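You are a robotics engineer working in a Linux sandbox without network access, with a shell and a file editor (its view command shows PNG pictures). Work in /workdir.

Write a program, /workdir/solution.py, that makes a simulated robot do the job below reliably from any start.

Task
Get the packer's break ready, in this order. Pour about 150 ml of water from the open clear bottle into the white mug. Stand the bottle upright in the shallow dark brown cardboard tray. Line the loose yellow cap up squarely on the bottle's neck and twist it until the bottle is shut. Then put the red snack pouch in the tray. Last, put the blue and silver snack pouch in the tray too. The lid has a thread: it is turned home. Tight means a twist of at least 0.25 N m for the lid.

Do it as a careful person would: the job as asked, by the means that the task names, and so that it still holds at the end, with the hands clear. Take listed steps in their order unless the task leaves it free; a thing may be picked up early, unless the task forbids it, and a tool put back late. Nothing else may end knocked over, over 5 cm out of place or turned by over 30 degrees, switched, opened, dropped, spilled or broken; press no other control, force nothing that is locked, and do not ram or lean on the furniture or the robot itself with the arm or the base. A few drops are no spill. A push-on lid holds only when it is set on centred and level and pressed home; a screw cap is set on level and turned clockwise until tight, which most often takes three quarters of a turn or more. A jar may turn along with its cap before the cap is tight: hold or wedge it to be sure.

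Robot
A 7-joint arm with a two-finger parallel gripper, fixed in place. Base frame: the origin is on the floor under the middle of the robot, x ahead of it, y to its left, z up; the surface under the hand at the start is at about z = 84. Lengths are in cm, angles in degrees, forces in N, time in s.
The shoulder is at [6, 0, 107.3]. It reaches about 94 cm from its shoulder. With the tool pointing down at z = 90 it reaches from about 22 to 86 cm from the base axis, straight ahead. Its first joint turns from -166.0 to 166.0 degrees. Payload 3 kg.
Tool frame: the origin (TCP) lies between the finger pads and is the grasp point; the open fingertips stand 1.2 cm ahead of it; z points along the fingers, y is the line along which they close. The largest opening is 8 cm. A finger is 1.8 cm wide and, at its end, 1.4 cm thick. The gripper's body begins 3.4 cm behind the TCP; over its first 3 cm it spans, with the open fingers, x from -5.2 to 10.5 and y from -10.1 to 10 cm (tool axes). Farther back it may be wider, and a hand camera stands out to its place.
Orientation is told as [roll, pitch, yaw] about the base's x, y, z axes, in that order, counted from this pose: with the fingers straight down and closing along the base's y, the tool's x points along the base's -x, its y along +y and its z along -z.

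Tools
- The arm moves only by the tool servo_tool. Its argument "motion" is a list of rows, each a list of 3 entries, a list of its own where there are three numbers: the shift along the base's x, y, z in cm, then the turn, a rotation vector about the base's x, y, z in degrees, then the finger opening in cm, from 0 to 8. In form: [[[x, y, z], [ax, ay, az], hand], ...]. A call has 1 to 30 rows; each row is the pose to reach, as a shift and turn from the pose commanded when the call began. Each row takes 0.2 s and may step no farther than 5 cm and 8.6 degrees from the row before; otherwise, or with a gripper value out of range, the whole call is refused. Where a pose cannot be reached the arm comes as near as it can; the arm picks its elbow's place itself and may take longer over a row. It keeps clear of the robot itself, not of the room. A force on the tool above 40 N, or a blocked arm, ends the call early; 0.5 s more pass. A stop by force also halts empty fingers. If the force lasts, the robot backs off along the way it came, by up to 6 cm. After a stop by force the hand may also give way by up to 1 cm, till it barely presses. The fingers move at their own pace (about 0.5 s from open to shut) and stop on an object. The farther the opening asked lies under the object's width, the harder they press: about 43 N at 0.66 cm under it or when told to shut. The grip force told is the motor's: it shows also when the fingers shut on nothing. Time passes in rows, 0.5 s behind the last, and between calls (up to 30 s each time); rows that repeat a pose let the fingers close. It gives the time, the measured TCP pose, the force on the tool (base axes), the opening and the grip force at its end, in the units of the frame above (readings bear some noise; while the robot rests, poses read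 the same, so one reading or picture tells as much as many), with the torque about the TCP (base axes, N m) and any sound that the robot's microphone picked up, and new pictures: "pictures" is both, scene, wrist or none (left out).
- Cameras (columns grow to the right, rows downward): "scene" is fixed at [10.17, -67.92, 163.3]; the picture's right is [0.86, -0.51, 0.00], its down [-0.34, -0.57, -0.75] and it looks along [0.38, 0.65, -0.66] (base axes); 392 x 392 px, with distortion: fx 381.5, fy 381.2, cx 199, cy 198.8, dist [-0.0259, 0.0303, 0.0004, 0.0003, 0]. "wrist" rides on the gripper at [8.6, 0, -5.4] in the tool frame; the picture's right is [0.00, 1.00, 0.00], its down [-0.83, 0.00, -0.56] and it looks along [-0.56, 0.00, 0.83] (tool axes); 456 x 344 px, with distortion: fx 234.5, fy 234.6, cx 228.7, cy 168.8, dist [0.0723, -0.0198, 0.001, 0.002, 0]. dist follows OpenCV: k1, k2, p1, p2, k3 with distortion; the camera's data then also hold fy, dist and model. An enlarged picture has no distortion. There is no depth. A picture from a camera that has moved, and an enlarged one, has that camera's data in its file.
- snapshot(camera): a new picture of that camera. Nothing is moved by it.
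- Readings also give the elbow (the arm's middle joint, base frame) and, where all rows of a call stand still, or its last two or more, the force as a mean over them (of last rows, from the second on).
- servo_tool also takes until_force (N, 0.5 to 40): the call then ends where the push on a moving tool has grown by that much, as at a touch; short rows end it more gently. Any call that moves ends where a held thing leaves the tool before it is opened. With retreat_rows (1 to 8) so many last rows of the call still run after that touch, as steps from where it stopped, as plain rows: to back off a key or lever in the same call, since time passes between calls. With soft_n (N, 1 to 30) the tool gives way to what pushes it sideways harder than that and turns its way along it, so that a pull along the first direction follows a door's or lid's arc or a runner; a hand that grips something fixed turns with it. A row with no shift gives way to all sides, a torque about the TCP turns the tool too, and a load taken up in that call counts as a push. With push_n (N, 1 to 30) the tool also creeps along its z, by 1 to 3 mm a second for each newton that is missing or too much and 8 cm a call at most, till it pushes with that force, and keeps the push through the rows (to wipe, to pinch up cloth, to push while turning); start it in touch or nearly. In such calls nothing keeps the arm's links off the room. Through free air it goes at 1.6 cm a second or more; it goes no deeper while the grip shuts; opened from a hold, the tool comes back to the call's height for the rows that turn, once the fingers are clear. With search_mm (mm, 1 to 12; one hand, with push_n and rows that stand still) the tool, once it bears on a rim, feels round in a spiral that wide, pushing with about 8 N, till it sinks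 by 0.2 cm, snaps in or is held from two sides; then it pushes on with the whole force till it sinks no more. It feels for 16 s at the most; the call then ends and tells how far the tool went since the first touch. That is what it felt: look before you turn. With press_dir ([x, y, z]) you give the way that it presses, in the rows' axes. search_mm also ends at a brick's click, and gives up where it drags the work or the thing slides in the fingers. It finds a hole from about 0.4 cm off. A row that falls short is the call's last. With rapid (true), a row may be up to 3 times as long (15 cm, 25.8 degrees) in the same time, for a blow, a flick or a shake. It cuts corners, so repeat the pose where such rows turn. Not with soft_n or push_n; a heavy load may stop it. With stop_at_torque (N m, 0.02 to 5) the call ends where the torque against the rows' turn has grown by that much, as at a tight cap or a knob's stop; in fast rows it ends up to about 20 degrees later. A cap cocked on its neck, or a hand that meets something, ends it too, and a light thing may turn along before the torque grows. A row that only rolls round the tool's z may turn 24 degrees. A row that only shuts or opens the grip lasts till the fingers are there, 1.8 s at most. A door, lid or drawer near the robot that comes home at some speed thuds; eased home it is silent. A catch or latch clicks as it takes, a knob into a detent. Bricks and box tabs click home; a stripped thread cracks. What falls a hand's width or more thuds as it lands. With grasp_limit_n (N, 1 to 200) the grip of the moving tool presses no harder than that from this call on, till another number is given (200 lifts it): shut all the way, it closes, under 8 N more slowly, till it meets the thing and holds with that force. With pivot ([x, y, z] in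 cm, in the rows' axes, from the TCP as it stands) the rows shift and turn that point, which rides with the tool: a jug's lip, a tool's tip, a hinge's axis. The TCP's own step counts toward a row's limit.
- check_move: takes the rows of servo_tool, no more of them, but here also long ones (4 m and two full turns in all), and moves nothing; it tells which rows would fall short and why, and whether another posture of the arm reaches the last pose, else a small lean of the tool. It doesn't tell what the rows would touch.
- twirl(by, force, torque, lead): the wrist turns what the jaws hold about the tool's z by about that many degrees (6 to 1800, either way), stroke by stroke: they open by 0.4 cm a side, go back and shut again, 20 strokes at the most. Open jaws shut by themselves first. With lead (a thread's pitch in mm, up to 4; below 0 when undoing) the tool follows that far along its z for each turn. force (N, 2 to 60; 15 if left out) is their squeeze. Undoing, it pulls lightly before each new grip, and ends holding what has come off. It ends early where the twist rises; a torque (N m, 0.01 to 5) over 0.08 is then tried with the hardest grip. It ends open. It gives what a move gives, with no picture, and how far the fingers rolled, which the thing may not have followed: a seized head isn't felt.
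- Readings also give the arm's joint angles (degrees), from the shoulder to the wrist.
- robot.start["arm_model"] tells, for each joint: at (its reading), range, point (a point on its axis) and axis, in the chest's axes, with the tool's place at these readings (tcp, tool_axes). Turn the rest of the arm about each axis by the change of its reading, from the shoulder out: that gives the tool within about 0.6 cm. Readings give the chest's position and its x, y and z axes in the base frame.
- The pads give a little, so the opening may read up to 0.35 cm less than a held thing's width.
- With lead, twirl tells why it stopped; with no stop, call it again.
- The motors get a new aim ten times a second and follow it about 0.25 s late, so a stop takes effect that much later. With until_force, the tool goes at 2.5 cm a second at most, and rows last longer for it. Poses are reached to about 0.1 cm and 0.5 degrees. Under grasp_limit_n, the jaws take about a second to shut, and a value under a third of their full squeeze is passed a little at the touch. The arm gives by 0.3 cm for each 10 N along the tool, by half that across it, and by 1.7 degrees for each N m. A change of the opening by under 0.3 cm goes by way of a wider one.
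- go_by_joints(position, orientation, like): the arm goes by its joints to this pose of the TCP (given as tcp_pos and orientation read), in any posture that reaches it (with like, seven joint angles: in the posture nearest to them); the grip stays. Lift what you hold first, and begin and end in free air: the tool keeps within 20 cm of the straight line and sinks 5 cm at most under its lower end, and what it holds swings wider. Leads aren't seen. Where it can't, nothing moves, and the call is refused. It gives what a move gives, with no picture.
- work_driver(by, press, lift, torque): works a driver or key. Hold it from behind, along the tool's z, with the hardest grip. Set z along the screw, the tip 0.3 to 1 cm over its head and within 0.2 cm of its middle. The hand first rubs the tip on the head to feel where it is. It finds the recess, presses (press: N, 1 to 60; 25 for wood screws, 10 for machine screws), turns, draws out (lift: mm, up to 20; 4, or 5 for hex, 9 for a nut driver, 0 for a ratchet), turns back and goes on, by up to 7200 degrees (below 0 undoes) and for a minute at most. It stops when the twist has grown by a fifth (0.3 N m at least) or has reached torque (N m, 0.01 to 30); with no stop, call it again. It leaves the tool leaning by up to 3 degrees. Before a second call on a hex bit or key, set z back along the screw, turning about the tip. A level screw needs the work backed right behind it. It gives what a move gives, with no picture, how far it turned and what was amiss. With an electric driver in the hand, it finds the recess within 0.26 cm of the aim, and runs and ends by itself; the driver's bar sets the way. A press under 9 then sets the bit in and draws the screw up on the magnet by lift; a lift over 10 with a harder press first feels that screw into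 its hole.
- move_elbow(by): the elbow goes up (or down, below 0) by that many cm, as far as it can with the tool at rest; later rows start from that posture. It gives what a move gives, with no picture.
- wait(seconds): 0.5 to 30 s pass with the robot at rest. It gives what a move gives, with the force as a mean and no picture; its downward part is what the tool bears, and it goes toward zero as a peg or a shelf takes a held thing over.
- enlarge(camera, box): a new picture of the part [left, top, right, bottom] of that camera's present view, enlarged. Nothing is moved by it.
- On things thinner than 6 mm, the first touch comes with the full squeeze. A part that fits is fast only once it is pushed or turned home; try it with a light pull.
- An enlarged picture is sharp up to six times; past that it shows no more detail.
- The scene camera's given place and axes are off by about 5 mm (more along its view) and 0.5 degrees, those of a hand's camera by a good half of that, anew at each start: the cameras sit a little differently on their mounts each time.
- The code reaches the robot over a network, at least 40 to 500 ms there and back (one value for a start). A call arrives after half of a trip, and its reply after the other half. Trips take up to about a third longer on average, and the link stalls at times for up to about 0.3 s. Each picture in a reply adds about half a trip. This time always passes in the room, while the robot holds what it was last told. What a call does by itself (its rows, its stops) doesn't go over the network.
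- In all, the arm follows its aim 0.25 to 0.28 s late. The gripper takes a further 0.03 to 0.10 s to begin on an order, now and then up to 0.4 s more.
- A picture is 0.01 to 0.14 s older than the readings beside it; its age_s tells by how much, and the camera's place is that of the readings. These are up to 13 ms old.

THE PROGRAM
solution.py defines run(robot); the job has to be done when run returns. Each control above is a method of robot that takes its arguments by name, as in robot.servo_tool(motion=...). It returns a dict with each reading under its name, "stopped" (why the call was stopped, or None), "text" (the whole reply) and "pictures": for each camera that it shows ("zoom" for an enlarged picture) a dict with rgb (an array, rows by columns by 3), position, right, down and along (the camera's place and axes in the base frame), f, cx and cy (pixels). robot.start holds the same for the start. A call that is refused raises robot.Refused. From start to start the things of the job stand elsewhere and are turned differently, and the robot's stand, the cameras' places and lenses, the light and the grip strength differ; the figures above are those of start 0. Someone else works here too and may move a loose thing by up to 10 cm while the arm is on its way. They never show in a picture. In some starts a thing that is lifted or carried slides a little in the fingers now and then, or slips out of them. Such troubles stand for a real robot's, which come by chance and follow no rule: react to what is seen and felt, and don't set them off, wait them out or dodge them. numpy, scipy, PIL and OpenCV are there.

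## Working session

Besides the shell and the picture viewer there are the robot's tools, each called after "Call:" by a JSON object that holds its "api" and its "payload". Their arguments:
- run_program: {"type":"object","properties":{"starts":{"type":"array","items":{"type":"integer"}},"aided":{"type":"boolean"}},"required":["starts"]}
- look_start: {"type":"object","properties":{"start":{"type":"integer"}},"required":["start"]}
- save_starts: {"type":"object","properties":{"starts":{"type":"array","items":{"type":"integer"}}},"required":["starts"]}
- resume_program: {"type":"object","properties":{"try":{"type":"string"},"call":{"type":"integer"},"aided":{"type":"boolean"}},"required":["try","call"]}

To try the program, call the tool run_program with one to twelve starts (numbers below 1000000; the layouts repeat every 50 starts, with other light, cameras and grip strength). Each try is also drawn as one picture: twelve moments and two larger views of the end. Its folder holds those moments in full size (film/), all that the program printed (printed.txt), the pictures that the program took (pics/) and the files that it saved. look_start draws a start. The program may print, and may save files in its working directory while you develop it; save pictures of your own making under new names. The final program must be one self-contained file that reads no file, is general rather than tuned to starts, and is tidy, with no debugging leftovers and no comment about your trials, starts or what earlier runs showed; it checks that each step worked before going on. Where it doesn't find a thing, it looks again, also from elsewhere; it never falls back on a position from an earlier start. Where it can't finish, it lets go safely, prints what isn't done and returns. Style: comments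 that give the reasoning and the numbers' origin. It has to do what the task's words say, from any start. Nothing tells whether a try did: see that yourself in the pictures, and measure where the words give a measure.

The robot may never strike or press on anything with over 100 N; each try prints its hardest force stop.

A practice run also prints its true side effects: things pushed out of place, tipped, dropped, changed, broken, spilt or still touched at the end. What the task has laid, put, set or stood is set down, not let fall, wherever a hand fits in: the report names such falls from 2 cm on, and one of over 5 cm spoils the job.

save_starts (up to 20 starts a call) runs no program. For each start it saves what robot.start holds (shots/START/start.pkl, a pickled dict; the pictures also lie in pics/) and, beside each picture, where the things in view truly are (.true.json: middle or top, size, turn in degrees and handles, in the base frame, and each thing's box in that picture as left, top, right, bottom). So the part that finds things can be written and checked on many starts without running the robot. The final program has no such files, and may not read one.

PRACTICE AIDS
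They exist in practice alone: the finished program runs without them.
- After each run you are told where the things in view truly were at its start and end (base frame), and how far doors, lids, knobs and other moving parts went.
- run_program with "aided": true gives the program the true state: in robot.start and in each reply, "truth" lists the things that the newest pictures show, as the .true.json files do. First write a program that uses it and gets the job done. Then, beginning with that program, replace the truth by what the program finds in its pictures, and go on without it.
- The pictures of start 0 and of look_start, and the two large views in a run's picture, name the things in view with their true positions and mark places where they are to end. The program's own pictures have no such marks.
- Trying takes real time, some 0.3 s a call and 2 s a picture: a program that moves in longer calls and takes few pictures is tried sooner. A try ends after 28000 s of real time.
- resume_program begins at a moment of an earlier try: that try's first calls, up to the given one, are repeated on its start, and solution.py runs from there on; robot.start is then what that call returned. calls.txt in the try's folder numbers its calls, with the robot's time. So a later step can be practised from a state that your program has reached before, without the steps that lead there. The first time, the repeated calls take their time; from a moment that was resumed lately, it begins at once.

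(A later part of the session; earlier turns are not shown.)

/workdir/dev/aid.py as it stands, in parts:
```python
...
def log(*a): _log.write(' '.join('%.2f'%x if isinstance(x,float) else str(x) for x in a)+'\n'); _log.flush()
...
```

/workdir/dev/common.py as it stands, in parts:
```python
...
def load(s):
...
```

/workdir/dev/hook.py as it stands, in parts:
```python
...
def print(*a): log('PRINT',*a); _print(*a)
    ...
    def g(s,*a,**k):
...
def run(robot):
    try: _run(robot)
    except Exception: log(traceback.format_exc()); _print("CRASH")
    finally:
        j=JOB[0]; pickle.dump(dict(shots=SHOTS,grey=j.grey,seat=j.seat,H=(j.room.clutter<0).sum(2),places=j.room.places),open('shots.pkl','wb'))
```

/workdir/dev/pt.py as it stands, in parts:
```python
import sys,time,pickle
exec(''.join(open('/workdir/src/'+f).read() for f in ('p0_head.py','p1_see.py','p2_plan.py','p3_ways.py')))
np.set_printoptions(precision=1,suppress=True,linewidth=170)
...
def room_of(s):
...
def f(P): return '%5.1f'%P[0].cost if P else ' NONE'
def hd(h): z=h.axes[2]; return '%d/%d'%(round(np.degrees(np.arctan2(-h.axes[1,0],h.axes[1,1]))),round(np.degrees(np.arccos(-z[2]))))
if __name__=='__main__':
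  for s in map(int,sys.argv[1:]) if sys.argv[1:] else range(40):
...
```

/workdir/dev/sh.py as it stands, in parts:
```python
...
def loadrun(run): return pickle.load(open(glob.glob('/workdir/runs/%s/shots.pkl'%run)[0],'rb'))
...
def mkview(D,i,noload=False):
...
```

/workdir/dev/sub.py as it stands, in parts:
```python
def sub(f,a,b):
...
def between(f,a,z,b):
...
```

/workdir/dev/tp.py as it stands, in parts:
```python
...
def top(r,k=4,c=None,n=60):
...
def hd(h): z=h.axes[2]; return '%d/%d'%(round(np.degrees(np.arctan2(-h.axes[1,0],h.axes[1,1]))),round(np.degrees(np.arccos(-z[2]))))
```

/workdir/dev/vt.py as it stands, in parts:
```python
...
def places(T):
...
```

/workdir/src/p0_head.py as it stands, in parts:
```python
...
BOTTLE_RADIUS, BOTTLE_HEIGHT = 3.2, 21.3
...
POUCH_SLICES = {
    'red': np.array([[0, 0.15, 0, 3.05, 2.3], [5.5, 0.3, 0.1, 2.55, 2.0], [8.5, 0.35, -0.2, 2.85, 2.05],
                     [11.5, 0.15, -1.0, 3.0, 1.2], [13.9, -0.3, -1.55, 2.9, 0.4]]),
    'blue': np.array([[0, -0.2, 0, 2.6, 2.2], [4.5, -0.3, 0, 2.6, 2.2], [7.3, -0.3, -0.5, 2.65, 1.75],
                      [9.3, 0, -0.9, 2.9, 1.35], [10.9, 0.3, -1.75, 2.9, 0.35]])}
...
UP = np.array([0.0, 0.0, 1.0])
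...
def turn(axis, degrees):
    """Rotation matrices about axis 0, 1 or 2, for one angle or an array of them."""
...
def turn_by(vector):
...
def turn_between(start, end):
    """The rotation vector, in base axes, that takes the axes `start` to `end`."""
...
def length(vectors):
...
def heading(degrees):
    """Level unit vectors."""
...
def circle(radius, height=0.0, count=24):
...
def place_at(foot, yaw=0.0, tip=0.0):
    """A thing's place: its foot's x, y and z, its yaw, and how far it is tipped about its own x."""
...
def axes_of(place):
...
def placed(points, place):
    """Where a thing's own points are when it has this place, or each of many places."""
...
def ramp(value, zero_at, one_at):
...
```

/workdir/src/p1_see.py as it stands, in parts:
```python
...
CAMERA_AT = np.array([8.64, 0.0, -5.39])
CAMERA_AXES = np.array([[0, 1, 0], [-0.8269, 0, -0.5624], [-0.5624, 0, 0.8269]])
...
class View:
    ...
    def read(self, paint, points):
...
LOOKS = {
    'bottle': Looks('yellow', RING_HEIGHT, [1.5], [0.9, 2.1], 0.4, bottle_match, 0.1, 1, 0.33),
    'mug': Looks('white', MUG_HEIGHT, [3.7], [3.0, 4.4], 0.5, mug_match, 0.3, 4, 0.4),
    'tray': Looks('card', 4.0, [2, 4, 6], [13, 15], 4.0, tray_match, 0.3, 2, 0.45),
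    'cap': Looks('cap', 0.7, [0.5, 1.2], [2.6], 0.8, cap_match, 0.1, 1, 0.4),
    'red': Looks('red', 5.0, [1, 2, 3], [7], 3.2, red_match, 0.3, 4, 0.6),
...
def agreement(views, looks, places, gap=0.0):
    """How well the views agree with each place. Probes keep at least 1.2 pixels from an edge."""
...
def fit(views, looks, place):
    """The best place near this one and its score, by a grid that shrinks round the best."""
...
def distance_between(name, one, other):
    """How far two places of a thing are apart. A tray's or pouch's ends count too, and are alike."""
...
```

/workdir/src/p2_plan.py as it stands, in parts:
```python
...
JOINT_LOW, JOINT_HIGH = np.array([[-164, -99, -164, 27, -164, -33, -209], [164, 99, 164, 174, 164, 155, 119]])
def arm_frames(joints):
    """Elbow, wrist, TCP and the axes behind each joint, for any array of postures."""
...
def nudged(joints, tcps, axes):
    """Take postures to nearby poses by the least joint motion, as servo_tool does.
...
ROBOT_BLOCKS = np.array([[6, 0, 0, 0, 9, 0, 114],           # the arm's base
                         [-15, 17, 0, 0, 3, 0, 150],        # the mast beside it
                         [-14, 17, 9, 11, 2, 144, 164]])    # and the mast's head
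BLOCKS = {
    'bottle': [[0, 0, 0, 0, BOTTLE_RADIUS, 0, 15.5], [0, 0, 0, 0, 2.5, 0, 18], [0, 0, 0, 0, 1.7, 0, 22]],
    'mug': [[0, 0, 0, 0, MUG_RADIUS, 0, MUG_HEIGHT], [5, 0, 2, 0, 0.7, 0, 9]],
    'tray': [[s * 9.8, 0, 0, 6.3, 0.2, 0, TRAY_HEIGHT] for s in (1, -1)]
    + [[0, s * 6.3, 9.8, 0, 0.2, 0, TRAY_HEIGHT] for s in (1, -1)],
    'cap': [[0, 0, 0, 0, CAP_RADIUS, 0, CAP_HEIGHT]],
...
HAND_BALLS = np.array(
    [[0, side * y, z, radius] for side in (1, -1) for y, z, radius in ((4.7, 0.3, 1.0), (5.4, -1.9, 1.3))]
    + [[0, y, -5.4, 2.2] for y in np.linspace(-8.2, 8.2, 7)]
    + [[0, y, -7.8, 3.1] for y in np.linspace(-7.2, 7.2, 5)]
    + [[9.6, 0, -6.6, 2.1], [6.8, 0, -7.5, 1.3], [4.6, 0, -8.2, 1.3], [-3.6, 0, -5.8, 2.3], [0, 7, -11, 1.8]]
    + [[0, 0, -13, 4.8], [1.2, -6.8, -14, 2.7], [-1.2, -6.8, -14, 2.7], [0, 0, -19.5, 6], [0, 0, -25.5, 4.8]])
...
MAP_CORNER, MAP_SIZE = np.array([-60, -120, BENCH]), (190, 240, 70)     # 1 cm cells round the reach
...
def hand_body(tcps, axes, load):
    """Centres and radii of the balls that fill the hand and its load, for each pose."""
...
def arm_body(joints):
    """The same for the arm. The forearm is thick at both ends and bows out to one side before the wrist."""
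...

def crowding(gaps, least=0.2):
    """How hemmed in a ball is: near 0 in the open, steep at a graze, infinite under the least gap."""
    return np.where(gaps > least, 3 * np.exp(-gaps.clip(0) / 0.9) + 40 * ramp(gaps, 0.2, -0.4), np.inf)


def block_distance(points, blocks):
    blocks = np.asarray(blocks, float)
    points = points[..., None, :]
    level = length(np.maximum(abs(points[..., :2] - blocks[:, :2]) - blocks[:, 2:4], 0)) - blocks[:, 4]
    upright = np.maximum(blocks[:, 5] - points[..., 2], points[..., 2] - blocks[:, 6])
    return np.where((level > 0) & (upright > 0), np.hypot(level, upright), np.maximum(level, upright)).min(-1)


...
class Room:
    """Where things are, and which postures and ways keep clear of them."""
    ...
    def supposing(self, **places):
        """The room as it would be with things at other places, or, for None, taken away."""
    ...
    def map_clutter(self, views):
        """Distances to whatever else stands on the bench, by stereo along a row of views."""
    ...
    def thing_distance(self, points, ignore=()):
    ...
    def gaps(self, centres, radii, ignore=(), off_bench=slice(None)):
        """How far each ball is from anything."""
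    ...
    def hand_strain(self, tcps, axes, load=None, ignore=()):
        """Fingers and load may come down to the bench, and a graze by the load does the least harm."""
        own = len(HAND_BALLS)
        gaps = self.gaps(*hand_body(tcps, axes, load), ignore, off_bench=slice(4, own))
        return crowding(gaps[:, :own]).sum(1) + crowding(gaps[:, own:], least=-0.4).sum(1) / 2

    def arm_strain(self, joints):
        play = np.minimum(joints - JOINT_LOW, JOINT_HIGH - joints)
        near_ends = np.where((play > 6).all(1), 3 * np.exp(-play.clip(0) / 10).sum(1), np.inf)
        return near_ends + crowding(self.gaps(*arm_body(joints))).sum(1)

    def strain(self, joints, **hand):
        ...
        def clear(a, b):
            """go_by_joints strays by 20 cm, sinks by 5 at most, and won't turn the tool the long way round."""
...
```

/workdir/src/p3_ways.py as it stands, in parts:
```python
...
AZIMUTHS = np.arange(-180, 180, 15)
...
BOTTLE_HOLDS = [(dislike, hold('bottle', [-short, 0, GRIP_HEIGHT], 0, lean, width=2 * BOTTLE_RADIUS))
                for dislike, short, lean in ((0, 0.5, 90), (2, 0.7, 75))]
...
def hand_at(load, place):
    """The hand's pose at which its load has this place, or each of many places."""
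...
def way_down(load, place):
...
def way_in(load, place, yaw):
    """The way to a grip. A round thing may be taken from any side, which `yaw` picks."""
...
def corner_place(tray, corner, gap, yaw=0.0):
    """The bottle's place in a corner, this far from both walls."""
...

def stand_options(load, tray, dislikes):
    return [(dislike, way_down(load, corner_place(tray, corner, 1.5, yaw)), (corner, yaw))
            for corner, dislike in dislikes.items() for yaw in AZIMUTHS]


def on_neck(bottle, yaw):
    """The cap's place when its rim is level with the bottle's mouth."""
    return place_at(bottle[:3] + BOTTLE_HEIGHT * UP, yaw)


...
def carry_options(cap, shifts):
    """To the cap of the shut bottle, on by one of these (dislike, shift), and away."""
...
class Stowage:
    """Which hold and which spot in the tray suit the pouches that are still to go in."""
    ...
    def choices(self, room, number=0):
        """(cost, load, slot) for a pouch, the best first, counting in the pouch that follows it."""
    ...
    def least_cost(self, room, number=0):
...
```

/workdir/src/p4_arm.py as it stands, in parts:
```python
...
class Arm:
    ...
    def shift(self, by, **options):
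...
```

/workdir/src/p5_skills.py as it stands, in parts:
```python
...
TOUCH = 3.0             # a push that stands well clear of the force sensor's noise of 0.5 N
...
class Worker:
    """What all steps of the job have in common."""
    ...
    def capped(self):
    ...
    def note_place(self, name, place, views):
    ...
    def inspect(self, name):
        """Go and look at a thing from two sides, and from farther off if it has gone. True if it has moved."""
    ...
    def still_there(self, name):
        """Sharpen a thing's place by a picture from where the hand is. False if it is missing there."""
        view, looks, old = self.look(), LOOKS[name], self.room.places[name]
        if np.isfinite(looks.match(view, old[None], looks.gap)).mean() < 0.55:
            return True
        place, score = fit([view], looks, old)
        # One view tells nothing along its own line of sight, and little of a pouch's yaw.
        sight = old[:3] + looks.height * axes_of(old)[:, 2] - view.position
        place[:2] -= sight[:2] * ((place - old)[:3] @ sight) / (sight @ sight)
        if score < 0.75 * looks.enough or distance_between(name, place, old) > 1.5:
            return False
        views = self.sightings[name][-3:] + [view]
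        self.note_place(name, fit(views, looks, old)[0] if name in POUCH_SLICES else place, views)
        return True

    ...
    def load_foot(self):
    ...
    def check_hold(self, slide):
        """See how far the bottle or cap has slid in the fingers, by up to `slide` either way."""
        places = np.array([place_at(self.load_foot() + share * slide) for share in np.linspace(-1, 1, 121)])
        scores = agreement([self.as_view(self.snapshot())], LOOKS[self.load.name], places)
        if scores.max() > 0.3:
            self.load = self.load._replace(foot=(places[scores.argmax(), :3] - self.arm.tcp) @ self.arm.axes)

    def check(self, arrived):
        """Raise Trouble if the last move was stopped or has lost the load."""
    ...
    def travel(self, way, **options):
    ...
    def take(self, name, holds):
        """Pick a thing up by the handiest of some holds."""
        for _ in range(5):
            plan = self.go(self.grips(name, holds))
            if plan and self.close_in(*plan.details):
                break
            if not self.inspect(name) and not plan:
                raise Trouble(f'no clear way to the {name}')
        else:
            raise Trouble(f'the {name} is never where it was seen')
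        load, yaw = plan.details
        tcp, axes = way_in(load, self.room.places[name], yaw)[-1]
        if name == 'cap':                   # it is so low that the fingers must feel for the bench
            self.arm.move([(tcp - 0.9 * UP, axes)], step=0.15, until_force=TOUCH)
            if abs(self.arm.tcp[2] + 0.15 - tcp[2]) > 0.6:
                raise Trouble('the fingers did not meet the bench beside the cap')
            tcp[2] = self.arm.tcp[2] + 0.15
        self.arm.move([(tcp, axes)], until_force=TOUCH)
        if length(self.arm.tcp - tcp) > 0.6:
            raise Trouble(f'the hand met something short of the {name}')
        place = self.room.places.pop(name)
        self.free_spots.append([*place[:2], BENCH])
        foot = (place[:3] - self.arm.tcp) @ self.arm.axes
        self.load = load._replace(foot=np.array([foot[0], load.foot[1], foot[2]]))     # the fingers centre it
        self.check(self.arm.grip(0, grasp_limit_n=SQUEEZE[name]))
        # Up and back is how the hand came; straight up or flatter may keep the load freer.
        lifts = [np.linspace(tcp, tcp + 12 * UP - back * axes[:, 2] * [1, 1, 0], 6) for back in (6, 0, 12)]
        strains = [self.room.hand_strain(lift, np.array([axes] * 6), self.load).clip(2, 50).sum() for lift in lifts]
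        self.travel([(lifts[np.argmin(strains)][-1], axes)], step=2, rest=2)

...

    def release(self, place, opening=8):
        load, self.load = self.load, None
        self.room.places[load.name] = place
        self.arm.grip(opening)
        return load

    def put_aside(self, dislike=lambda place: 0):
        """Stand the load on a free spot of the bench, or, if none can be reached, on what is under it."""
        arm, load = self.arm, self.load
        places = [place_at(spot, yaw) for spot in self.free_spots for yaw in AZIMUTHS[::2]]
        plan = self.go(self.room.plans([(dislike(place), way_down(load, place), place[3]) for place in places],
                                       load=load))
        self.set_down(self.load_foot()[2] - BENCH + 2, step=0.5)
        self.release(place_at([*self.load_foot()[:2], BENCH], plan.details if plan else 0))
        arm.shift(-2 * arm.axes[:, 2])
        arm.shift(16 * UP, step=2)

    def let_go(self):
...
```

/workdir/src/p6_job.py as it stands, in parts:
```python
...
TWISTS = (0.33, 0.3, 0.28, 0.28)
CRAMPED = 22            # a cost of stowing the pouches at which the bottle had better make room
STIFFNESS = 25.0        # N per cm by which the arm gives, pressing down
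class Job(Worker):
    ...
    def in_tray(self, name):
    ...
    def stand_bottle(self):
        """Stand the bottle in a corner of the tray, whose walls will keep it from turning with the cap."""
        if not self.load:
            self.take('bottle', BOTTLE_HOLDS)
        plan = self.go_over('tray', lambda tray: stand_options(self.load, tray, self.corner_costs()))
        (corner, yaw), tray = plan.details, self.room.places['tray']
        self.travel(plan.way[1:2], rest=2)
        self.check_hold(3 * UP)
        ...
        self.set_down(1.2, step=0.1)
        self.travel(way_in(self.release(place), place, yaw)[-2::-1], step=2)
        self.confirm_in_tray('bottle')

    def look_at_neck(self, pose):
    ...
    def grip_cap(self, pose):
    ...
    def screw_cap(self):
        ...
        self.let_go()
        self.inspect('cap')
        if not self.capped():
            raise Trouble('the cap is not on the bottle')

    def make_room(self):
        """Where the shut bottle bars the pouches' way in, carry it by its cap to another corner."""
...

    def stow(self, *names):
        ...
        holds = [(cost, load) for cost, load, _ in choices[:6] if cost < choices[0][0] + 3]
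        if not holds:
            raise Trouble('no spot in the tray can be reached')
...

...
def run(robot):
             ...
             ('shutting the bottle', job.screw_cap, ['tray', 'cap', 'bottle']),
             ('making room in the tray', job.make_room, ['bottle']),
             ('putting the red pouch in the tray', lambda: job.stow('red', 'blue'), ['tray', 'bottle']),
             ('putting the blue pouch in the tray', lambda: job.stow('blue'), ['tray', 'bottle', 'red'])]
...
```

```bash
cd /workdir/dev; sed -i 's/j.room.clutter<0)/j.room.clutter<0.3)/' hook.py; cat >> sh.py <<'E'
def mkroom(D,i=-1):
    r=Room(); r.places={k:v.copy() for k,v in D['shots'][15]['places'].items()}
    if D['H'].max()==0: r.map_clutter([mkview(D,k) for k in range(15)])
    else: r.clutter=ndimage.distance_transform_edt(~(np.arange(70)<D['H'][...,None]))+.2; r.mapped=True
    r.places={k:v.copy() for k,v in D['shots'][i]['places'].items()}; return r
E
python3 - <<'E'
from tp import *
ims=[]
for run,i in (('022_start1',15),('022_start9',45),('022_start9',-1)):
    D=loadrun(run); r=mkroom(D,i); ims.append(top(r))
cv2.imwrite('t.png',np.hstack(ims))
E
```

```text
(no output)
```

View /workdir/dev/t.png

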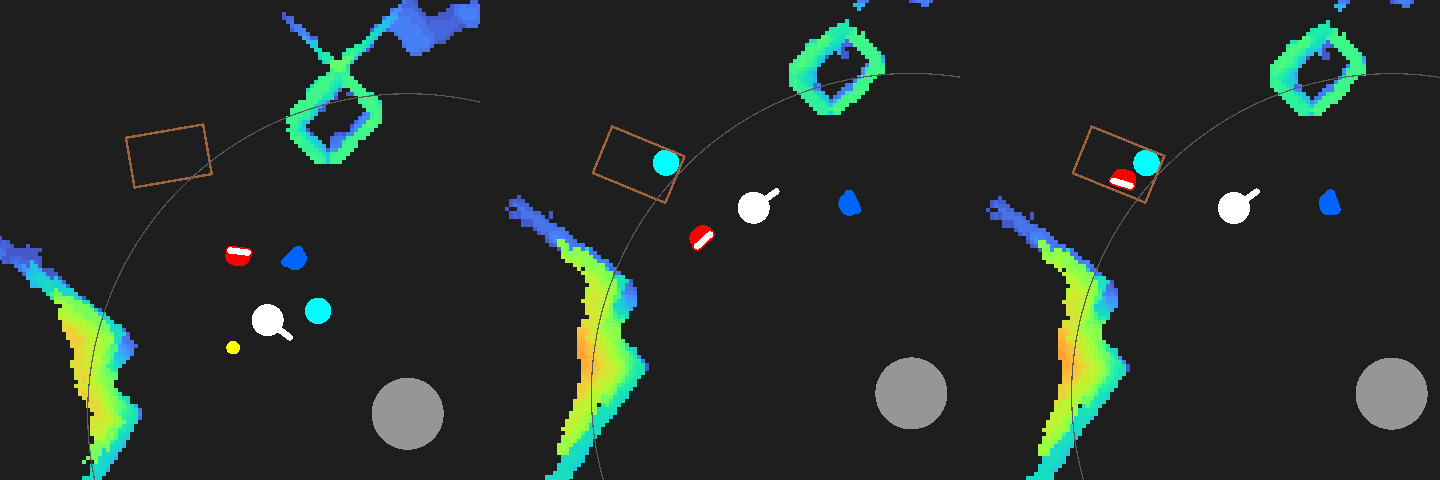

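```bash
cd /workdir/dev; python3 - <<'E'
from tp import *
import re
D=loadrun('022_start1'); r=mkroom(D,15); r.places={}
for l in open('../runs/022_start1/log.txt'):
    m=re.search(r'(\d+)\s+go\(.*q\[(.*?)\]',l)
    if m:
        q=np.array([m.group(2).split()],float); _,_,t,f=arm_frames(q)
        def cl(c,rad): g=ndimage.map_coordinates(r.clutter,np.moveaxis(c-MAP_CORNER,-1,0),order=1,mode='nearest')-rad; return '%.1f#%d'%(g.min(),g.argmin())
        print(m.group(1),cl(*hand_body(t,f[6],None)),cl(*arm_body(q)),end=' | ')
print()
D=loadrun('022_start9'); r=mkroom(D,50); tray=r.places['tray']
S=Stowage(r,['red','blue'])
for c,l,s in S.choices(r)[:8]: print(round(c,1),hd(l),((s[:3]-tray[:3])@turn(2,tray[3]))[:2],s[3])
print((r.places['bottle'][:3]-tray[:3])@turn(2,tray[3]))
E
sed -n 84,101p ../runs/022_start9/log.txt | grep -v " go(" | cut -c1-150;  sed -n 103,114p ../runs/022_start9/log.txt | grep -v " go(" | cut -c1-150
```

```text
89 22.8#15 33.4#3 | 106 28.0#15 31.2#3 | 116 10.9#25 17.1#3 | 122 14.0#4 31.2#2 | 130 16.7#25 25.1#2 | 264 2.6#25 9.8#2 | 290 8.4#25 16.0#2 | 320 24.9#10 30.7#3 | 325 24.6#23 22.0#3 | 332 17.9#23 26.7#3 | 355 18.4#10 21.1#2 | 492 23.5#10 29.0#2 | 497 22.4#10 27.0#2 | 512 19.6#23 30.5#2 | 532 21.3#11 27.9#2 | 546 10.9#24 15.2#2 | 556 21.5#19 26.7#2 | 587 28.6#10 26.3#3 | 602 19.9#23 20.0#3 | 621 15.1#10 12.2#3 | 630 24.9#2 31.3#3 | 641 14.2#4 28.5#2 | 662 17.9#10 21.6#3 | 678 21.3#10 28.8#2 | 688 19.0#10 20.2#5 | 
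15.9 -80/55 [2.  2.9] -97.42496
50.8 -80/55 [-0.   2.9] -97.42496
51.6 -100/55 [-0.   2.9] -82.42496
106.0 -90/38 [-2.   2.9] -97.42496
107.4 -80/55 [-4.   2.9] -112.42496
107.4 90/40 [-4.   2.9] -97.42496
107.5 -100/55 [-2.   2.9] -82.42496
107.6 90/40 [-6.   2.9] -97.42496
[-6.13 -3.07  0.4 ]
<cap 0.67 #41>  479  inspect(cap) -> False [ 63.68  61.33 104.67   0.     0.  ] ERR 0.08 -0.07 0 
  479 screw_cap() -> None  
<tra 0.79 #43>  484  inspect(tray) -> False [63.18 68.17 84.   67.58  0.  ] ERR -0.02 -0.13 0 
  484 make_room() -> None  cpu8
<red 0.82 #45>  498  inspect(red) -> False [ 44.89  52.78  84.   -45.47   0.  ] ERR -0.21 -0.12 -2 cpu4
<0.84 #46><0.82 #46>  522   still_there(red) -> True [ 44.91  52.78  84.   -45.16   0.  ] ERR -0.19 -0.12 -2 
<0.82 #47><0.79 #47>  526   still_there(red) -> True [ 45.03  52.76  84.   -44.02   0.  ] ERR -0.07 -0.14 -1 
<0.72 #48>  528   still_there(red) -> False [ 45.03  52.76  84.   -44.02   0.  ] ERR -0.07 -0.14 -1 
<red 0.73 #50>  534   inspect(red) -> False [ 45.03  52.81  84.   -43.88   0.  ] ERR -0.07 -0.09 0 cpu4
<0.82 #51><0.76 #51>  543   still_there(red) -> True [ 45.03  52.81  84.   -43.88   0.  ] ERR -0.07 -0.09 0 
<0.82 #52><0.76 #52>  546   still_there(red) -> True [ 45.07  52.78  84.   -43.88   0.  ] ERR -0.03 -0.12 0 
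<0.81 #53><0.76 #53>  548   still_there(red) -> True [ 45.05  52.82  84.   -42.6    0.  ] ERR -0.05 -0.08 0 
  555  take(red,[1]) -> None w6.02 sq10 foot[41.57 49.08 96.03] red[41.8, 49.2, 103.1] y-42 t1 cpu6
<0.54 #54>  569  still_there(cap) -> True [ 63.63  61.13 104.67   0.     0.  ] ERR 0.03 -0.27 0 
  577  set_down(10) -> 84.39 w6.02 sq10 foot[59.74 67.36 84.39] red[59.9, 67.3, 91.5] y-98 t1 
~   POSTURE 583.50 [  91.   49.  -47.   89.   24.   11. -162.] [  90.   47.  -45.   89.   17.   10. -158.] None
<red 0.74 #56>  586  inspect(red) -> False [ 59.48  67.2   84.4  255.02   0.  ] ERR -0.32 -0.20 -6 cpu3
<tra 0.78 #58>  595  inspect(tray) -> False [63.16 68.11 84.   67.73  0.  ] ERR -0.04 -0.19 0 
  595 stow(red,blue) -> None  cpu27
<blu 1.08 #60>  601  inspect(blue) -> False [53.54 15.83 84.   18.88  0.  ] ERR 0.04 0.03 -4 
PRINT Trouble: no spot in the tray can be reached
  609 let_go() -> None  
```

```bash
cd /workdir/dev; python3 - <<'E'
from tp import *
D=loadrun('022_start1'); r=mkroom(D,15); H=(r.clutter<.3).sum(2)
print(H[66+60:82+60:1,16+120:34+120][::-1,::-1])
for i in (28,29):
    s=D['shots'][i]; p=s['pic']; ax=np.array([p['right'],p['down'],p['along']]).T@CAMERA_AXES; tcp=p['position']-ax@CAMERA_AT
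    c,rad=hand_body(tcp[None],ax[None],None); g=r.gaps(c,rad)[0]; print(i,tcp,g.min(),g.argmin(),c[0,g.argmin()])
for i in range(15,len(D['shots'])):
    s=D['shots'][i]; p=s['pic']; ax=np.array([p['right'],p['down'],p['along']]).T@CAMERA_AXES; tcp=p['position']-ax@CAMERA_AT
    c,rad=hand_body(tcp[None],ax[None],None); g=(ndimage.map_coordinates(r.clutter,np.moveaxis(c-MAP_CORNER,-1,0),order=1,mode='nearest')-rad)[0]
    if g.min()<6: print(i,round(g.min(),1),g.argmin(),end=' | ')
E
grep -n "" ../runs/022_start1/calls.txt | awk '$2>255 && $2<292' | cut -d: -f2 | tr '\n' ';'
```

```text
[[ 0  0  0  0 20 20 20 19 19 17 14  0  0  0  0  0  0  0]
 [ 0  0  0 20 20 20 19 19 19 14  0  0  0  0  0  0  0  0]
 [ 0  0  0 20 20 20 18 14 13  0  0  0  0  0  0  0  0  0]
 [ 0  0  0  0 19 19 18 14  0  0  0  0  0  0  0  0  0  0]
 [ 0  0  0 19 19 19 16 15  5  0  0  0  0  0  0  0  0  0]
 [ 0  0  0  0 20 19 19 18 14  5  0  0  0  0  0  5  6  5]
 [ 0  0  0  0 20 20 20 19 16 14 14  0  0  0  6  7  7  7]
 [ 0  0  0  0  0 20 20 19 19 16 14 14  0  0  7  7  8 19]
 [ 0  0  0  0  0  0 19 19 19 19 16 14 11  0  8  8  8 20]
 [ 0  0  0  0  0  0  0 19 19 19 19 17 14  6 10  9 20 20]
 [ 0  0  0  0  0  0  0  0 20 20 19 19 17 13 19 20 20 20]
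 [ 0  0  0  0  0  0  0  0  0 20 20 20 19 14 20 20 20 20]
 [ 0  0  0  0  0  0  0  0  0  0 20 20 19 14 20 20 20  0]
 [ 0  0  0  0  0  0  0  0  0  0  0  0  0  0  0  0  0  0]
 [ 0  0  0  0  0  0  0  0  0  0  0  0  0  0  0  0  0  0]
 [ 0  0  0  0  0  0  0  0  0  0  0  0  0  0  0  0  0  0]]
28 [ 65.43  59.74 108.01] 17.36233387308075 0 [ 65.67  55.04 107.85]
29 [ 55.41  65.72 105.15] 12.603937397176885 23 [ 43.91  72.49 113.24]
23 2.7 25 | 24 4.7 25 | 25 4.4 25 | 52 5.2 24 | 94 260.1 s servo_tool;95 262.7 s go_by_joints;96 263.9 s servo_tool;97 264.1 s snapshot;98 265.7 s servo_tool;99 265.9 s snapshot;100 266.5 s enlarge;101 276.6 s go_by_joints;102 278.8 s go_by_joints;103 281.9 s go_by_joints;104 284.0 s go_by_joints;105 287.6 s go_by_joints;106 288.9 s go_by_joints;107 290.2 s servo_tool;108 290.5 s enlarge;
```

```bash
cd /workdir; ls runs/022_start1/pics | head -5; ls runs/022_start1/pics | wc -l; grep -l flap runs/022_start1/pics/*.json | head -3; ls runs/022_start1/film
```

```text
000_scene.json
000_scene.png
000_wrist.json
000_wrist.png
005_wrist.json
158
00_0s.png
01_22s.png
02_39s.png
03_94s.png
04_119s.png
05_161s.png
06_255s.png
07_309s.png
08_384s.png
09_482s.png
10_569s.png
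11_691s.png
```

```bash
cd /workdir; python3 - <<'E'
import cv2,glob,numpy as np,json
F=sorted(glob.glob('runs/022_start1/film/*.png')); I=[cv2.imread(f) for f in F]; print(I[0].shape)
k=I[0].shape[0]/400
C=[cv2.resize(i[int(160*k):int(200*k),int(125*k):int(175*k)],(250,200),interpolation=cv2.INTER_CUBIC) for i in I]
print([round(float(np.abs(cv2.GaussianBlur(c,(0,0),4).astype(float)-cv2.GaussianBlur(C[0],(0,0),4)).mean()),1) for c in C])
cv2.imwrite('dev/t.png',np.vstack([np.hstack(C[:6]),np.hstack(C[6:])])*2)
t=json.load(open(glob.glob('shots/1/pics/*scene.true.json')[0])); print([x for x in (t if isinstance(t,list) else t['things']) if 'flap' in x['name']][:1])
E
```

```text
(400, 640, 3)
[0.0, 2.6, 2.6, 2.6, 2.7, 2.6, 2.6, 2.6, 2.7, 2.6, 2.6, 0.4]
[{'name': 'small carton front flap', 'centre': [75.1, 13.6, 99.5], 'handles': [[74.8, 13.3, 101.3]], 'moves': 'turns', 'axis': [0.71, -0.71, 0.0], 'pivot': [75.5, 14.0, 96.5], 'now': 104.0, 'shut_open': [0.0, 110.0], 'box': [155, 146, 167, 178]}]
```

View /workdir/dev/t.png

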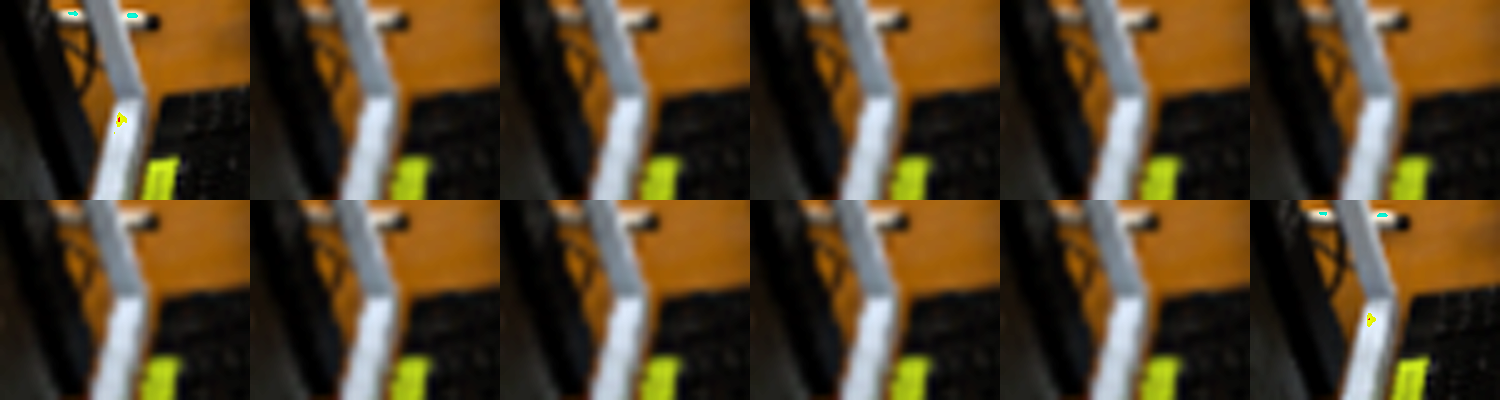

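```bash
cd /workdir; python3 - <<'E'
import cv2,glob,numpy as np,json
F=sorted(glob.glob('runs/022_start1/film/*.png')); I=[cv2.imread(f) for f in F]
C=[i[135:175,250:300].astype(float) for i in I]
print([round(float(np.abs(cv2.GaussianBlur(b-a,(0,0),.8)).max()),1) for a,b in zip(C,C[1:])],[f[-10:] for f in F])
R=[cv2.resize(np.clip(128+8*(b-a),0,255).astype(np.uint8),(150,120)) for a,b in zip(C[1:],C[2:11])]
cv2.imwrite('dev/t.png',np.vstack([np.hstack([cv2.resize((c*2).clip(0,255).astype(np.uint8),(150,120)) for c in C[2:11]]),np.hstack(R)]))
E
```

```text
[19.8, 8.4, 5.9, 1.2, 1.4, 1.3, 125.6, 151.7, 113.8, 157.7, 142.9] ['/00_0s.png', '01_22s.png', '02_39s.png', '03_94s.png', '4_119s.png', '5_161s.png', '6_255s.png', '7_309s.png', '8_384s.png', '9_482s.png', '0_569s.png', '1_691s.png']
```

View /workdir/dev/t.png

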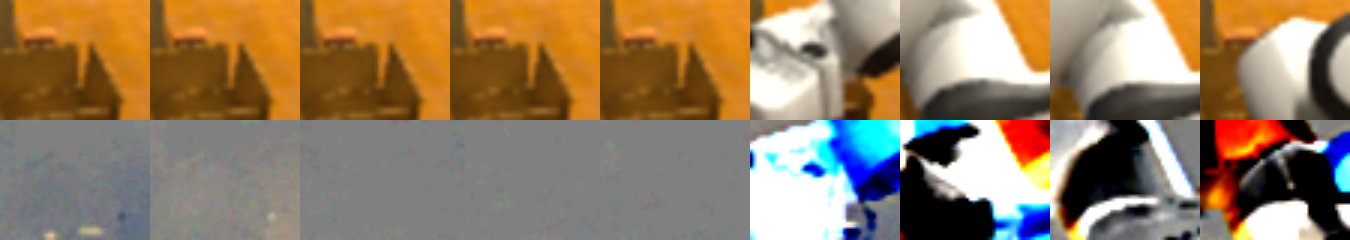

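```bash
cd /workdir; python3 - <<'E'
import cv2,glob,numpy as np,json
F=sorted(f for f in glob.glob('runs/022_start1/pics/*.png') if 'wrist' not in f); print([f[-14:] for f in F])
cv2.imwrite('dev/t.png',np.hstack([cv2.resize(cv2.convertScaleAbs(cv2.imread(f),alpha=1.5),(420,420)) for f in F[-2:]]))
E
```

```text
['/000_scene.png', 's/079_zoom.png', 's/084_zoom.png', 's/092_zoom.png', 's/096_zoom.png', 's/122_zoom.png', 's/131_zoom.png']
```

View /workdir/dev/t.png

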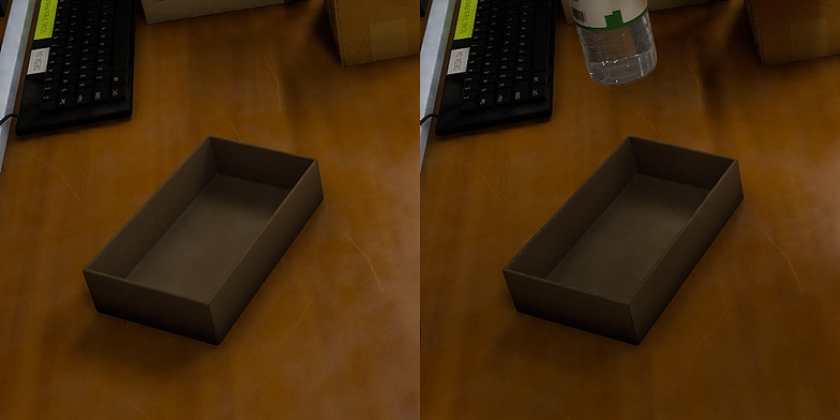

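```bash
cd /workdir/dev; python3 - <<'E'
from tp import *
D=loadrun('022_start1'); r=mkroom(D,25); tray=r.places['tray']; L=BOTTLE_HOLDS[0][1]; r.places={}
q=np.array([[35,40,-2,73,115,46,58.]])
for t,a in way_down(L,corner_place(tray,(-1,-1),1.5,75))+way_in(L,corner_place(tray,(-1,-1),.1),75)[::-1]:
    q,_=nudged(q,t[None],a[None]); h=r.gaps(*hand_body(t[None],a[None],None)); b=r.gaps(*arm_body(q)); print(t,h.min().round(1),h.argmin(),b.min().round(1),b.argmin())
E
```

```text
[ 72.54  54.64 114.4 ] 8.8 25 3.6 1
[ 72.54  54.64 108.4 ] 4.3 25 3.7 1
[ 72.54  54.64 103.9 ] 2.6 25 3.9 1
[ 72.54  54.64 100.4 ] 2.5 25 4.1 1
[72.54 54.64 96.4 ] 2.5 25 4.4 1
[74.16 53.5  96.4 ] 0.6 25 4.4 3
[73.64 51.56 97.9 ] -0.4 25 4.1 1
[ 72.73  48.18 102.4 ] -1.6 25 3.7 1
[ 72.35  46.73 107.4 ] 0.7 24 3.7 1
[ 72.35  46.73 113.4 ] 5.6 24 3.8 1
```

```bash
cd /workdir/dev; cat > t21.py <<'E'
from sh import *
import re
for run in sorted(glob.glob('/workdir/runs/02[12]*')):
    D=loadrun(run.split('/')[-1]); o=[]
    for m in re.finditer(r'#(\d+)>\s+\d+\s+still_there\((red|blue)',open(run+'/log.txt').read()):
        i,n=int(m.group(1)),m.group(2); v=mkview(D,i); old=D['shots'][i]['places'][n]; L=LOOKS[n]
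        p,s=fit([v],L,old); sight=old[:3]+L.height*UP-v.position; raw=length((p-old)[:2]); p[:2]-=sight[:2]*((p-old)[:3]@sight)/(sight@sight)
        s0=fit([v],L._replace(spread=.3,yaws=1),old)[1]
        side=np.cross(UP,sight); side/=length(side); fw=np.cross(side,UP)
        s1=[fit([v],L._replace(spread=.3,yaws=1),old+place_at(d))[1] for d in (2*side,-2*side,2*fw,-2*fw)]
        o.append([raw,distance_between(n,p,old),s,s0/s,max(s1[:2])/s,max(s1[2:])/s])
    o=np.array(o); print(run[-8:],o.max(0),o.min(0)[3], o[o[:,1].argmax()])
E
python3 t21.py
```

```text
_start13 [0.62 0.99 1.01 0.98 0.74 0.89] 0.8229982559366943 [0.53 0.99 0.82 0.89 0.74 0.35]
_start15 [0.3  0.43 1.45 0.99 0.63 0.58] 0.889539440668051 [0.3  0.43 0.88 0.92 0.42 0.56]
_start25 [0.56 0.82 1.43 1.   0.78 0.46] 0.8733508454209368 [0.56 0.82 0.79 0.98 0.78 0.41]
1_start7 [0.61 1.03 1.42 1.   0.74 0.64] 0.8858711730103548 [0.61 1.03 0.82 0.99 0.62 0.41]
2_start1 [0.79 1.57 1.4  1.02 0.66 0.52] 0.8723732580131489 [0.79 1.57 0.8  1.02 0.5  0.41]
_start31 [0.38 0.64 1.31 1.   0.67 0.51] 0.8872595224585698 [0.38 0.64 0.81 0.91 0.63 0.45]
2_start8 [0.9  1.46 1.42 1.1  0.7  0.72] 0.9845980887232086 [0.9  1.46 0.59 1.1  0.7  0.67]
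2_start9 [1.49 2.3  0.84 1.09 0.8  0.48] 0.9820770374537557 [1.49 2.3  0.72 1.09 0.8  0.48]
```

```bash
cd /workdir/dev; cat > e.py <<'E'
from sub import *
sub('p5','''        if score < 0.75 * looks.enough or distance_between(name, place, old) > 1.5:
''','''        shifted = distance_between(name, place, old) > 1.5 and agreement([view], looks, old[None])[0] < 0.85 * score
        if shifted or score < 0.75 * looks.enough:
''')
between('p2','def crowding','def block_distance','''def crowding(gaps):
    """How hemmed in a ball is: near 0 in the open, infinite at a hit.

    A graze is dear but allowed, or a few mm of error could undo what an earlier step counted on.
    """
    return np.where(gaps > -0.3, 3 * np.exp(-gaps.clip(0) / 0.9) + 25 * ramp(gaps, 0.25, -0.3), np.inf)


''')
sub('p2','''        gaps = self.gaps(*hand_body(tcps, axes, load), ignore, off_bench=slice(4, own))
        return crowding(gaps[:, :own]).sum(1) + crowding(gaps[:, own:], least=-0.4).sum(1) / 2
''','''        strains = crowding(self.gaps(*hand_body(tcps, axes, load), ignore, off_bench=slice(4, own)))
        return strains[:, :own].sum(1) + strains[:, own:].sum(1) / 2
''')
sub('p2','''        near_ends = np.where((play > 6).all(1), 3 * np.exp(-play.clip(0) / 10).sum(1), np.inf)
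        return near_ends + crowding(self.gaps(*arm_body(joints))).sum(1)
''','''        near_ends = np.where(play > 2, 3 * np.exp(-play.clip(0) / 10) + 15 * ramp(play, 7, 2), np.inf)
        stretched = 15 * ramp(joints[:, 3], 42, 30)     # at 42 degrees, 6 mm of reach are left
        return near_ends.sum(1) + stretched + crowding(self.gaps(*arm_body(joints))).sum(1)
''')
between('p5','    def release','    def put_aside','''    def release(self, place):
        """Open and go straight up, which is the way that the load came down."""
        self.room.places[self.load.name], self.load = place, None
        self.arm.grip(8)
        self.check(self.arm.shift(17 * UP, step=2))

''')
sub('p5','''        arm.shift(-2 * arm.axes[:, 2])
        arm.shift(16 * UP, step=2)
''','')
sub('p5','''        arm, load = self.arm, self.load
        places = [place_at(spot''','''        load = self.load
        places = [place_at(spot''')
sub('p6','self.travel(way_in(self.release(place), place, yaw)[-2::-1], step=2)','self.release(place)')
between('p3','def stand_options','def on_neck','''def stand_options(load, tray, dislikes):
    """Down to the floor well clear of the walls, and then across into a corner."""
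    return [(dislike, way_down(load, corner_place(tray, corner, 1.5, yaw))
             + [hand_at(load, corner_place(tray, corner, 0, yaw))], (corner, yaw))
            for corner, dislike in dislikes.items() for yaw in AZIMUTHS]


''')
sub('p6','''        self.inspect('cap')
        if not self.capped():''','''        self.confirm_in_tray('cap')
        if not self.capped():''')
between('p6','    def make_room','        if not holds:','''    def make_room(self, stowage):
        """Where the shut bottle bars the pouches' way in, carry it by its cap to another spot in the tray."""
        room, tray, cap = self.room, self.room.places['tray'], self.room.places['cap']
        cost = stowage.least_cost(room)
        if cost < CRAMPED:
            return
        places = [corner_place(tray, spot, 0.4) for spot in product((-1, -0.5, 0, 0.5, 1), (-1, 1))]
        shifts = [(stowage.least_cost(room.supposing(bottle=place, cap=None)), (place - cap)[:3] * [1, 1, 0])
                  for place in places
                  if room.thing_distance(np.linspace(place[:3], room.places['bottle'][:3]) + UP,
                                         ignore=['bottle', 'tray']).min() > BOTTLE_RADIUS]
        plans = room.plans(carry_options(cap, shifts), ignore=['bottle', 'cap'])
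        plan = self.go([plan for plan in plans if plan.cost < cost - 3])
        if plan:
            self.look_at_neck(plan.way[1])
            self.grip_cap(plan.way[2])
            self.check(self.arm.shift(0.4 * UP))
            self.check(self.arm.shift(plan.details, step=0.5, rest=3))
            self.arm.shift(-UP, step=0.1, until_force=TOUCH)
            self.arm.grip(8)
            cap[:3] += plan.details
            room.places['bottle'][:3] += plan.details
            self.travel(plan.way[4:], step=2)
            self.confirm_in_tray('bottle')

    def stow(self, *names):
        """Stand the first of these pouches in the tray, leaving room for the other."""
        name = names[0]
        self.inspect(name)
        if self.in_tray(name):
            return
        stowage = Stowage(self.room, names)
        self.make_room(stowage)
        choices = stowage.choices(self.room)
        holds = [(cost, load) for cost, load, _ in choices[:6] if cost < choices[0][0] + 3]
''')
sub('p6',"""             ('making room in the tray', job.make_room, ['bottle']),
""",'')
sub('p6','CRAMPED = 22 ','CRAMPED = 20 ')
E
python3 e.py
cat > mock.py <<'E'
# offline stand-in: runs the Job logic on kinematics only and reports the tightest gaps. python3 mock.py seed layouts..
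import sys,time,glob,traceback,os
os.environ['OMP_NUM_THREADS']=os.environ['OPENBLAS_NUM_THREADS']='1'
src=open('/workdir/dev/pt.py').read().replace("'p3_ways.py')","'p3_ways.py','p4_arm.py','p5_skills.py','p6_job.py')").split("if __name__")[0]; exec(src)
class FR:
    class Refused(Exception): pass
class FArm(Arm):
    def __init__(s,robot):
        s.opening=s.width=8.; s.squeeze=30; s.stopped=None; s.force=np.zeros(3); s.w=4.1; s.setq(np.array([75,10,0,80,0,45,-135.]))
    def setq(s,q): s.joints=q; _,_,s.tcp,f=arm_frames(q); s.axes=f[6]
    def where(s): return '>'.join([f.name for f in traceback.extract_stack() if f.filename=='<string>' and f.name not in('run','attempt','<lambda>','travel','shift','grip')][-2:])
    def audit(s,Q):
        j=J[0]; _,_,t,f=arm_frames(Q); T=j.true; load=j.tload if j.load else None
        c,rad=hand_body(t,f[6],load); c2,r2=arm_body(Q); n=len(HAND_BALLS); C=np.hstack([c,c2]); R=np.r_[rad,r2]
        G={k:block_distance((C-p[:3])@axes_of(p),BLOCKS[k])-R for k,p in T.places.items()}
        for k in G:
            top=T.places['bottle' if k=='cap' and 'bottle' in G and T.places['cap'][2]>100 else k]
            near=block_distance((t-top[:3])@axes_of(top),BLOCKS['bottle' if k=='cap' and T.places['cap'][2]>100 else k])<(3.5 if load and load.name=='cap' else 1.5)
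            G[k][near]=9
        G['clutter']=ndimage.map_coordinates(T.clutter,np.moveaxis(C-MAP_CORNER,-1,0),order=1,mode='nearest')-R
        G['robot']=block_distance(C,ROBOT_BLOCKS)-R+.5; G['bench']=C[...,2]-84-R+.5; G['bench'][:,:4]=9; G['bench'][:,n:len(rad)]=9
        G['joint']=np.minimum(Q-JOINT_LOW,JOINT_HIGH-Q)/8
        for k,g in G.items():
            if g.min()<(.7 if k in('clutter','mug') else .1):
                key=s.where()+':'+k
                if g.min()<j.tight.get(key,(9,))[0]: j.tight[key]=(g.min(),g.min(0).argmin())
    def move(s,way,step=4,swing=7,rest=0,**o):
        j=J[0]; Q=[s.joints]; s.stopped=None
        for t,a in way:
            t0,a0=s.tcp,s.axes; r=turn_between(a0,a); n=int(max(length(t-t0)/(.2 if 'until_force' in o else 1.5),length(r)/6))+1
            for k in np.arange(1,n+1)/n:
                q,m=nudged(s.joints[None],(t0+k*(t-t0))[None],(turn_by(k*r)@a0)[None])
                if m[0]>.3: j.tight[s.where()+':MISS']=(m[0],0); continue
                s.setq(q[0]); Q.append(q[0])
                if 'until_force' in o and (j.load and j.load_foot()[2]<84.4 or s.tcp[2]<85.55): s.stopped='touch'; break
        s.audit(np.array(Q)); return not s.stopped
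    def grip(s,opening,**o):
        j=J[0]; s.width=opening or (j.load.width if j.load else 3.1)
        if not opening and j.load and j.load.name in j.true.places:
            del j.true.places[j.load.name]; j.load=j.tload=j.load._replace(foot=j.load.foot+rng.normal(0,.1,3))
        if opening:
            for k,p in j.room.places.items():
                if k not in j.true.places: j.true.places[k]=p+place_at(rng.normal(0,.15,3)*[1,1,0],rng.normal(0,4))*(k!='cap')
        return True
    def take_posture(s,q):
        s.audit(np.linspace(s.joints,q,int(abs(q-s.joints).max()/2)+2)); s.setq(q); J[0].hops+=1; return True
    def weigh(s,t): s.w-=.3*(t<25); return s.w
    def mean_twist(s): return 0
Arm=FArm; J=[]
class FJob(Job):
    def __init__(s,r): super().__init__(r); J[:]=[s]; s.true=TRUE; s.room.clutter=TRUE.clutter; s.tight={}; s.ev=[]; s.hops=0
    def seen(s,n): return s.true.places[n]+place_at(rng.normal(0,.15 if n in('red','blue','tray') else .06,3)*[1,1,0],rng.normal(0,4 if n in POUCH_SLICES else .5))
    def survey(s,names):
        for n in names: s.note_place(n,s.seen(n),[])
    def look(s): return None
    def still_there(s,n): return True
    def scene_place(s,n): return None
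    def check_hold(s,x): pass
    def press(s,f): pass
    def set_down(s,d,step):
        if s.load.name!='cap' or d>5: return Worker.set_down(s,d,step)
        s.arm.shift((105.65-.6*(d<3)-s.load_foot()[2])*UP); return s.load_foot()[2]
    def turn_cap(s,*a,**k): RJ.turn_cap(s,*a,**k); return 'swing' in k
    def go(s,P):
        p=Worker.go(s,P); w=sys._getframe(1).f_code.co_name
        if w!='inspect' or not p or p.cost>6: s.ev.append(w[:4]+(' %.0f'%p.cost if p else ' NONE%d'%len(P)))
        if w=='make_room' and p:
            for k in('cap','bottle'): s.after[k]=s.true.places.pop(k)+place_at(p.details)
        return p
    after={}
    def confirm_in_tray(s,n): s.true.places.update(s.after); s.after.clear(); RJ.confirm_in_tray(s,n)
RJ=Job; Job=FJob
def locate(v,n,*a): return J[0].seen(n)
_p=print
def print(*a): J[0].ev.append('!'+' '.join(map(str,a))[:44]) if 'ready' not in a[0] else None
if __name__=='__main__':
  seed=int(sys.argv[1])
  for n in map(int,sys.argv[2:]):
    rng=np.random.default_rng(seed*100+n); TRUE=room_of(n); t0=time.time(); mv=''
    if seed>=10:
        for _ in range(200):
            k=rng.choice(list(TRUE.places)); p=TRUE.places[k]+place_at(rng.uniform(4,10)*heading(rng.uniform(0,360)),rng.uniform(-20,20)); P=placed(circle(1,5)*([10.5,7,1] if k=='tray' else [4,4,1]),p)
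            if TRUE.gaps(P[None],0,[k]).min()>4 and length(p[:2]-[6,0])<90 and length(p[:2]-[6,0])>30: TRUE.places[k]=p; mv=k; break
        for k in POUCH_SLICES: TRUE.places[k][3]=rng.uniform(0,360)
    try: run(FR)
    except Exception: traceback.print_exc()
    j=J[0]; _p('%2d'%n,mv,' '.join(j.ev).replace('take ','t').replace('go_o ','').replace('scre ','').replace('stow ','s')[:230],'h%d %.0fs'%(j.hops,time.time()-t0),*['[%s %.1f#%d]'%(k,*v) for k,v in j.tight.items()],flush=True)
E
(python3 mock.py 0 1 9 > m1.txt 2>&1 & python3 mock.py 0 0 25 > m2.txt 2>&1; wait); cat m1.txt m2.txt
```

```text
 1  t1 1 24 t1 4 t11 s13 t7 s11 h38 30s [stand_bottle:tray 0.0#26] [stand_bottle>set_down:tray 0.0#26]
 9  t0 0 25 t0 3 t19 s111 insp 6 make NONE0 !Trouble: no spot in the tray can be reached make 6 insp 6 t9 s12 h51 32s [stand_bottle:tray -0.0#26] [stand_bottle>set_down:tray -0.0#27] [stow>make_room:bottle -0.9#9] [stow>make_room:cap -0.8#9]
 0  t0 1 21 t0 3 t8 s7 t7 s10 h45 32s [stand_bottle:tray -0.1#26] [stand_bottle>set_down:tray -0.1#27]
25  t7 2 21 t0 3 t8 s9 t5 s9 h37 52s [take>close_in:mug 0.3#19] [pour_water>take:mug 0.2#19] [stand_bottle:tray -0.3#26] [stand_bottle>set_down:tray -0.3#26]
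```

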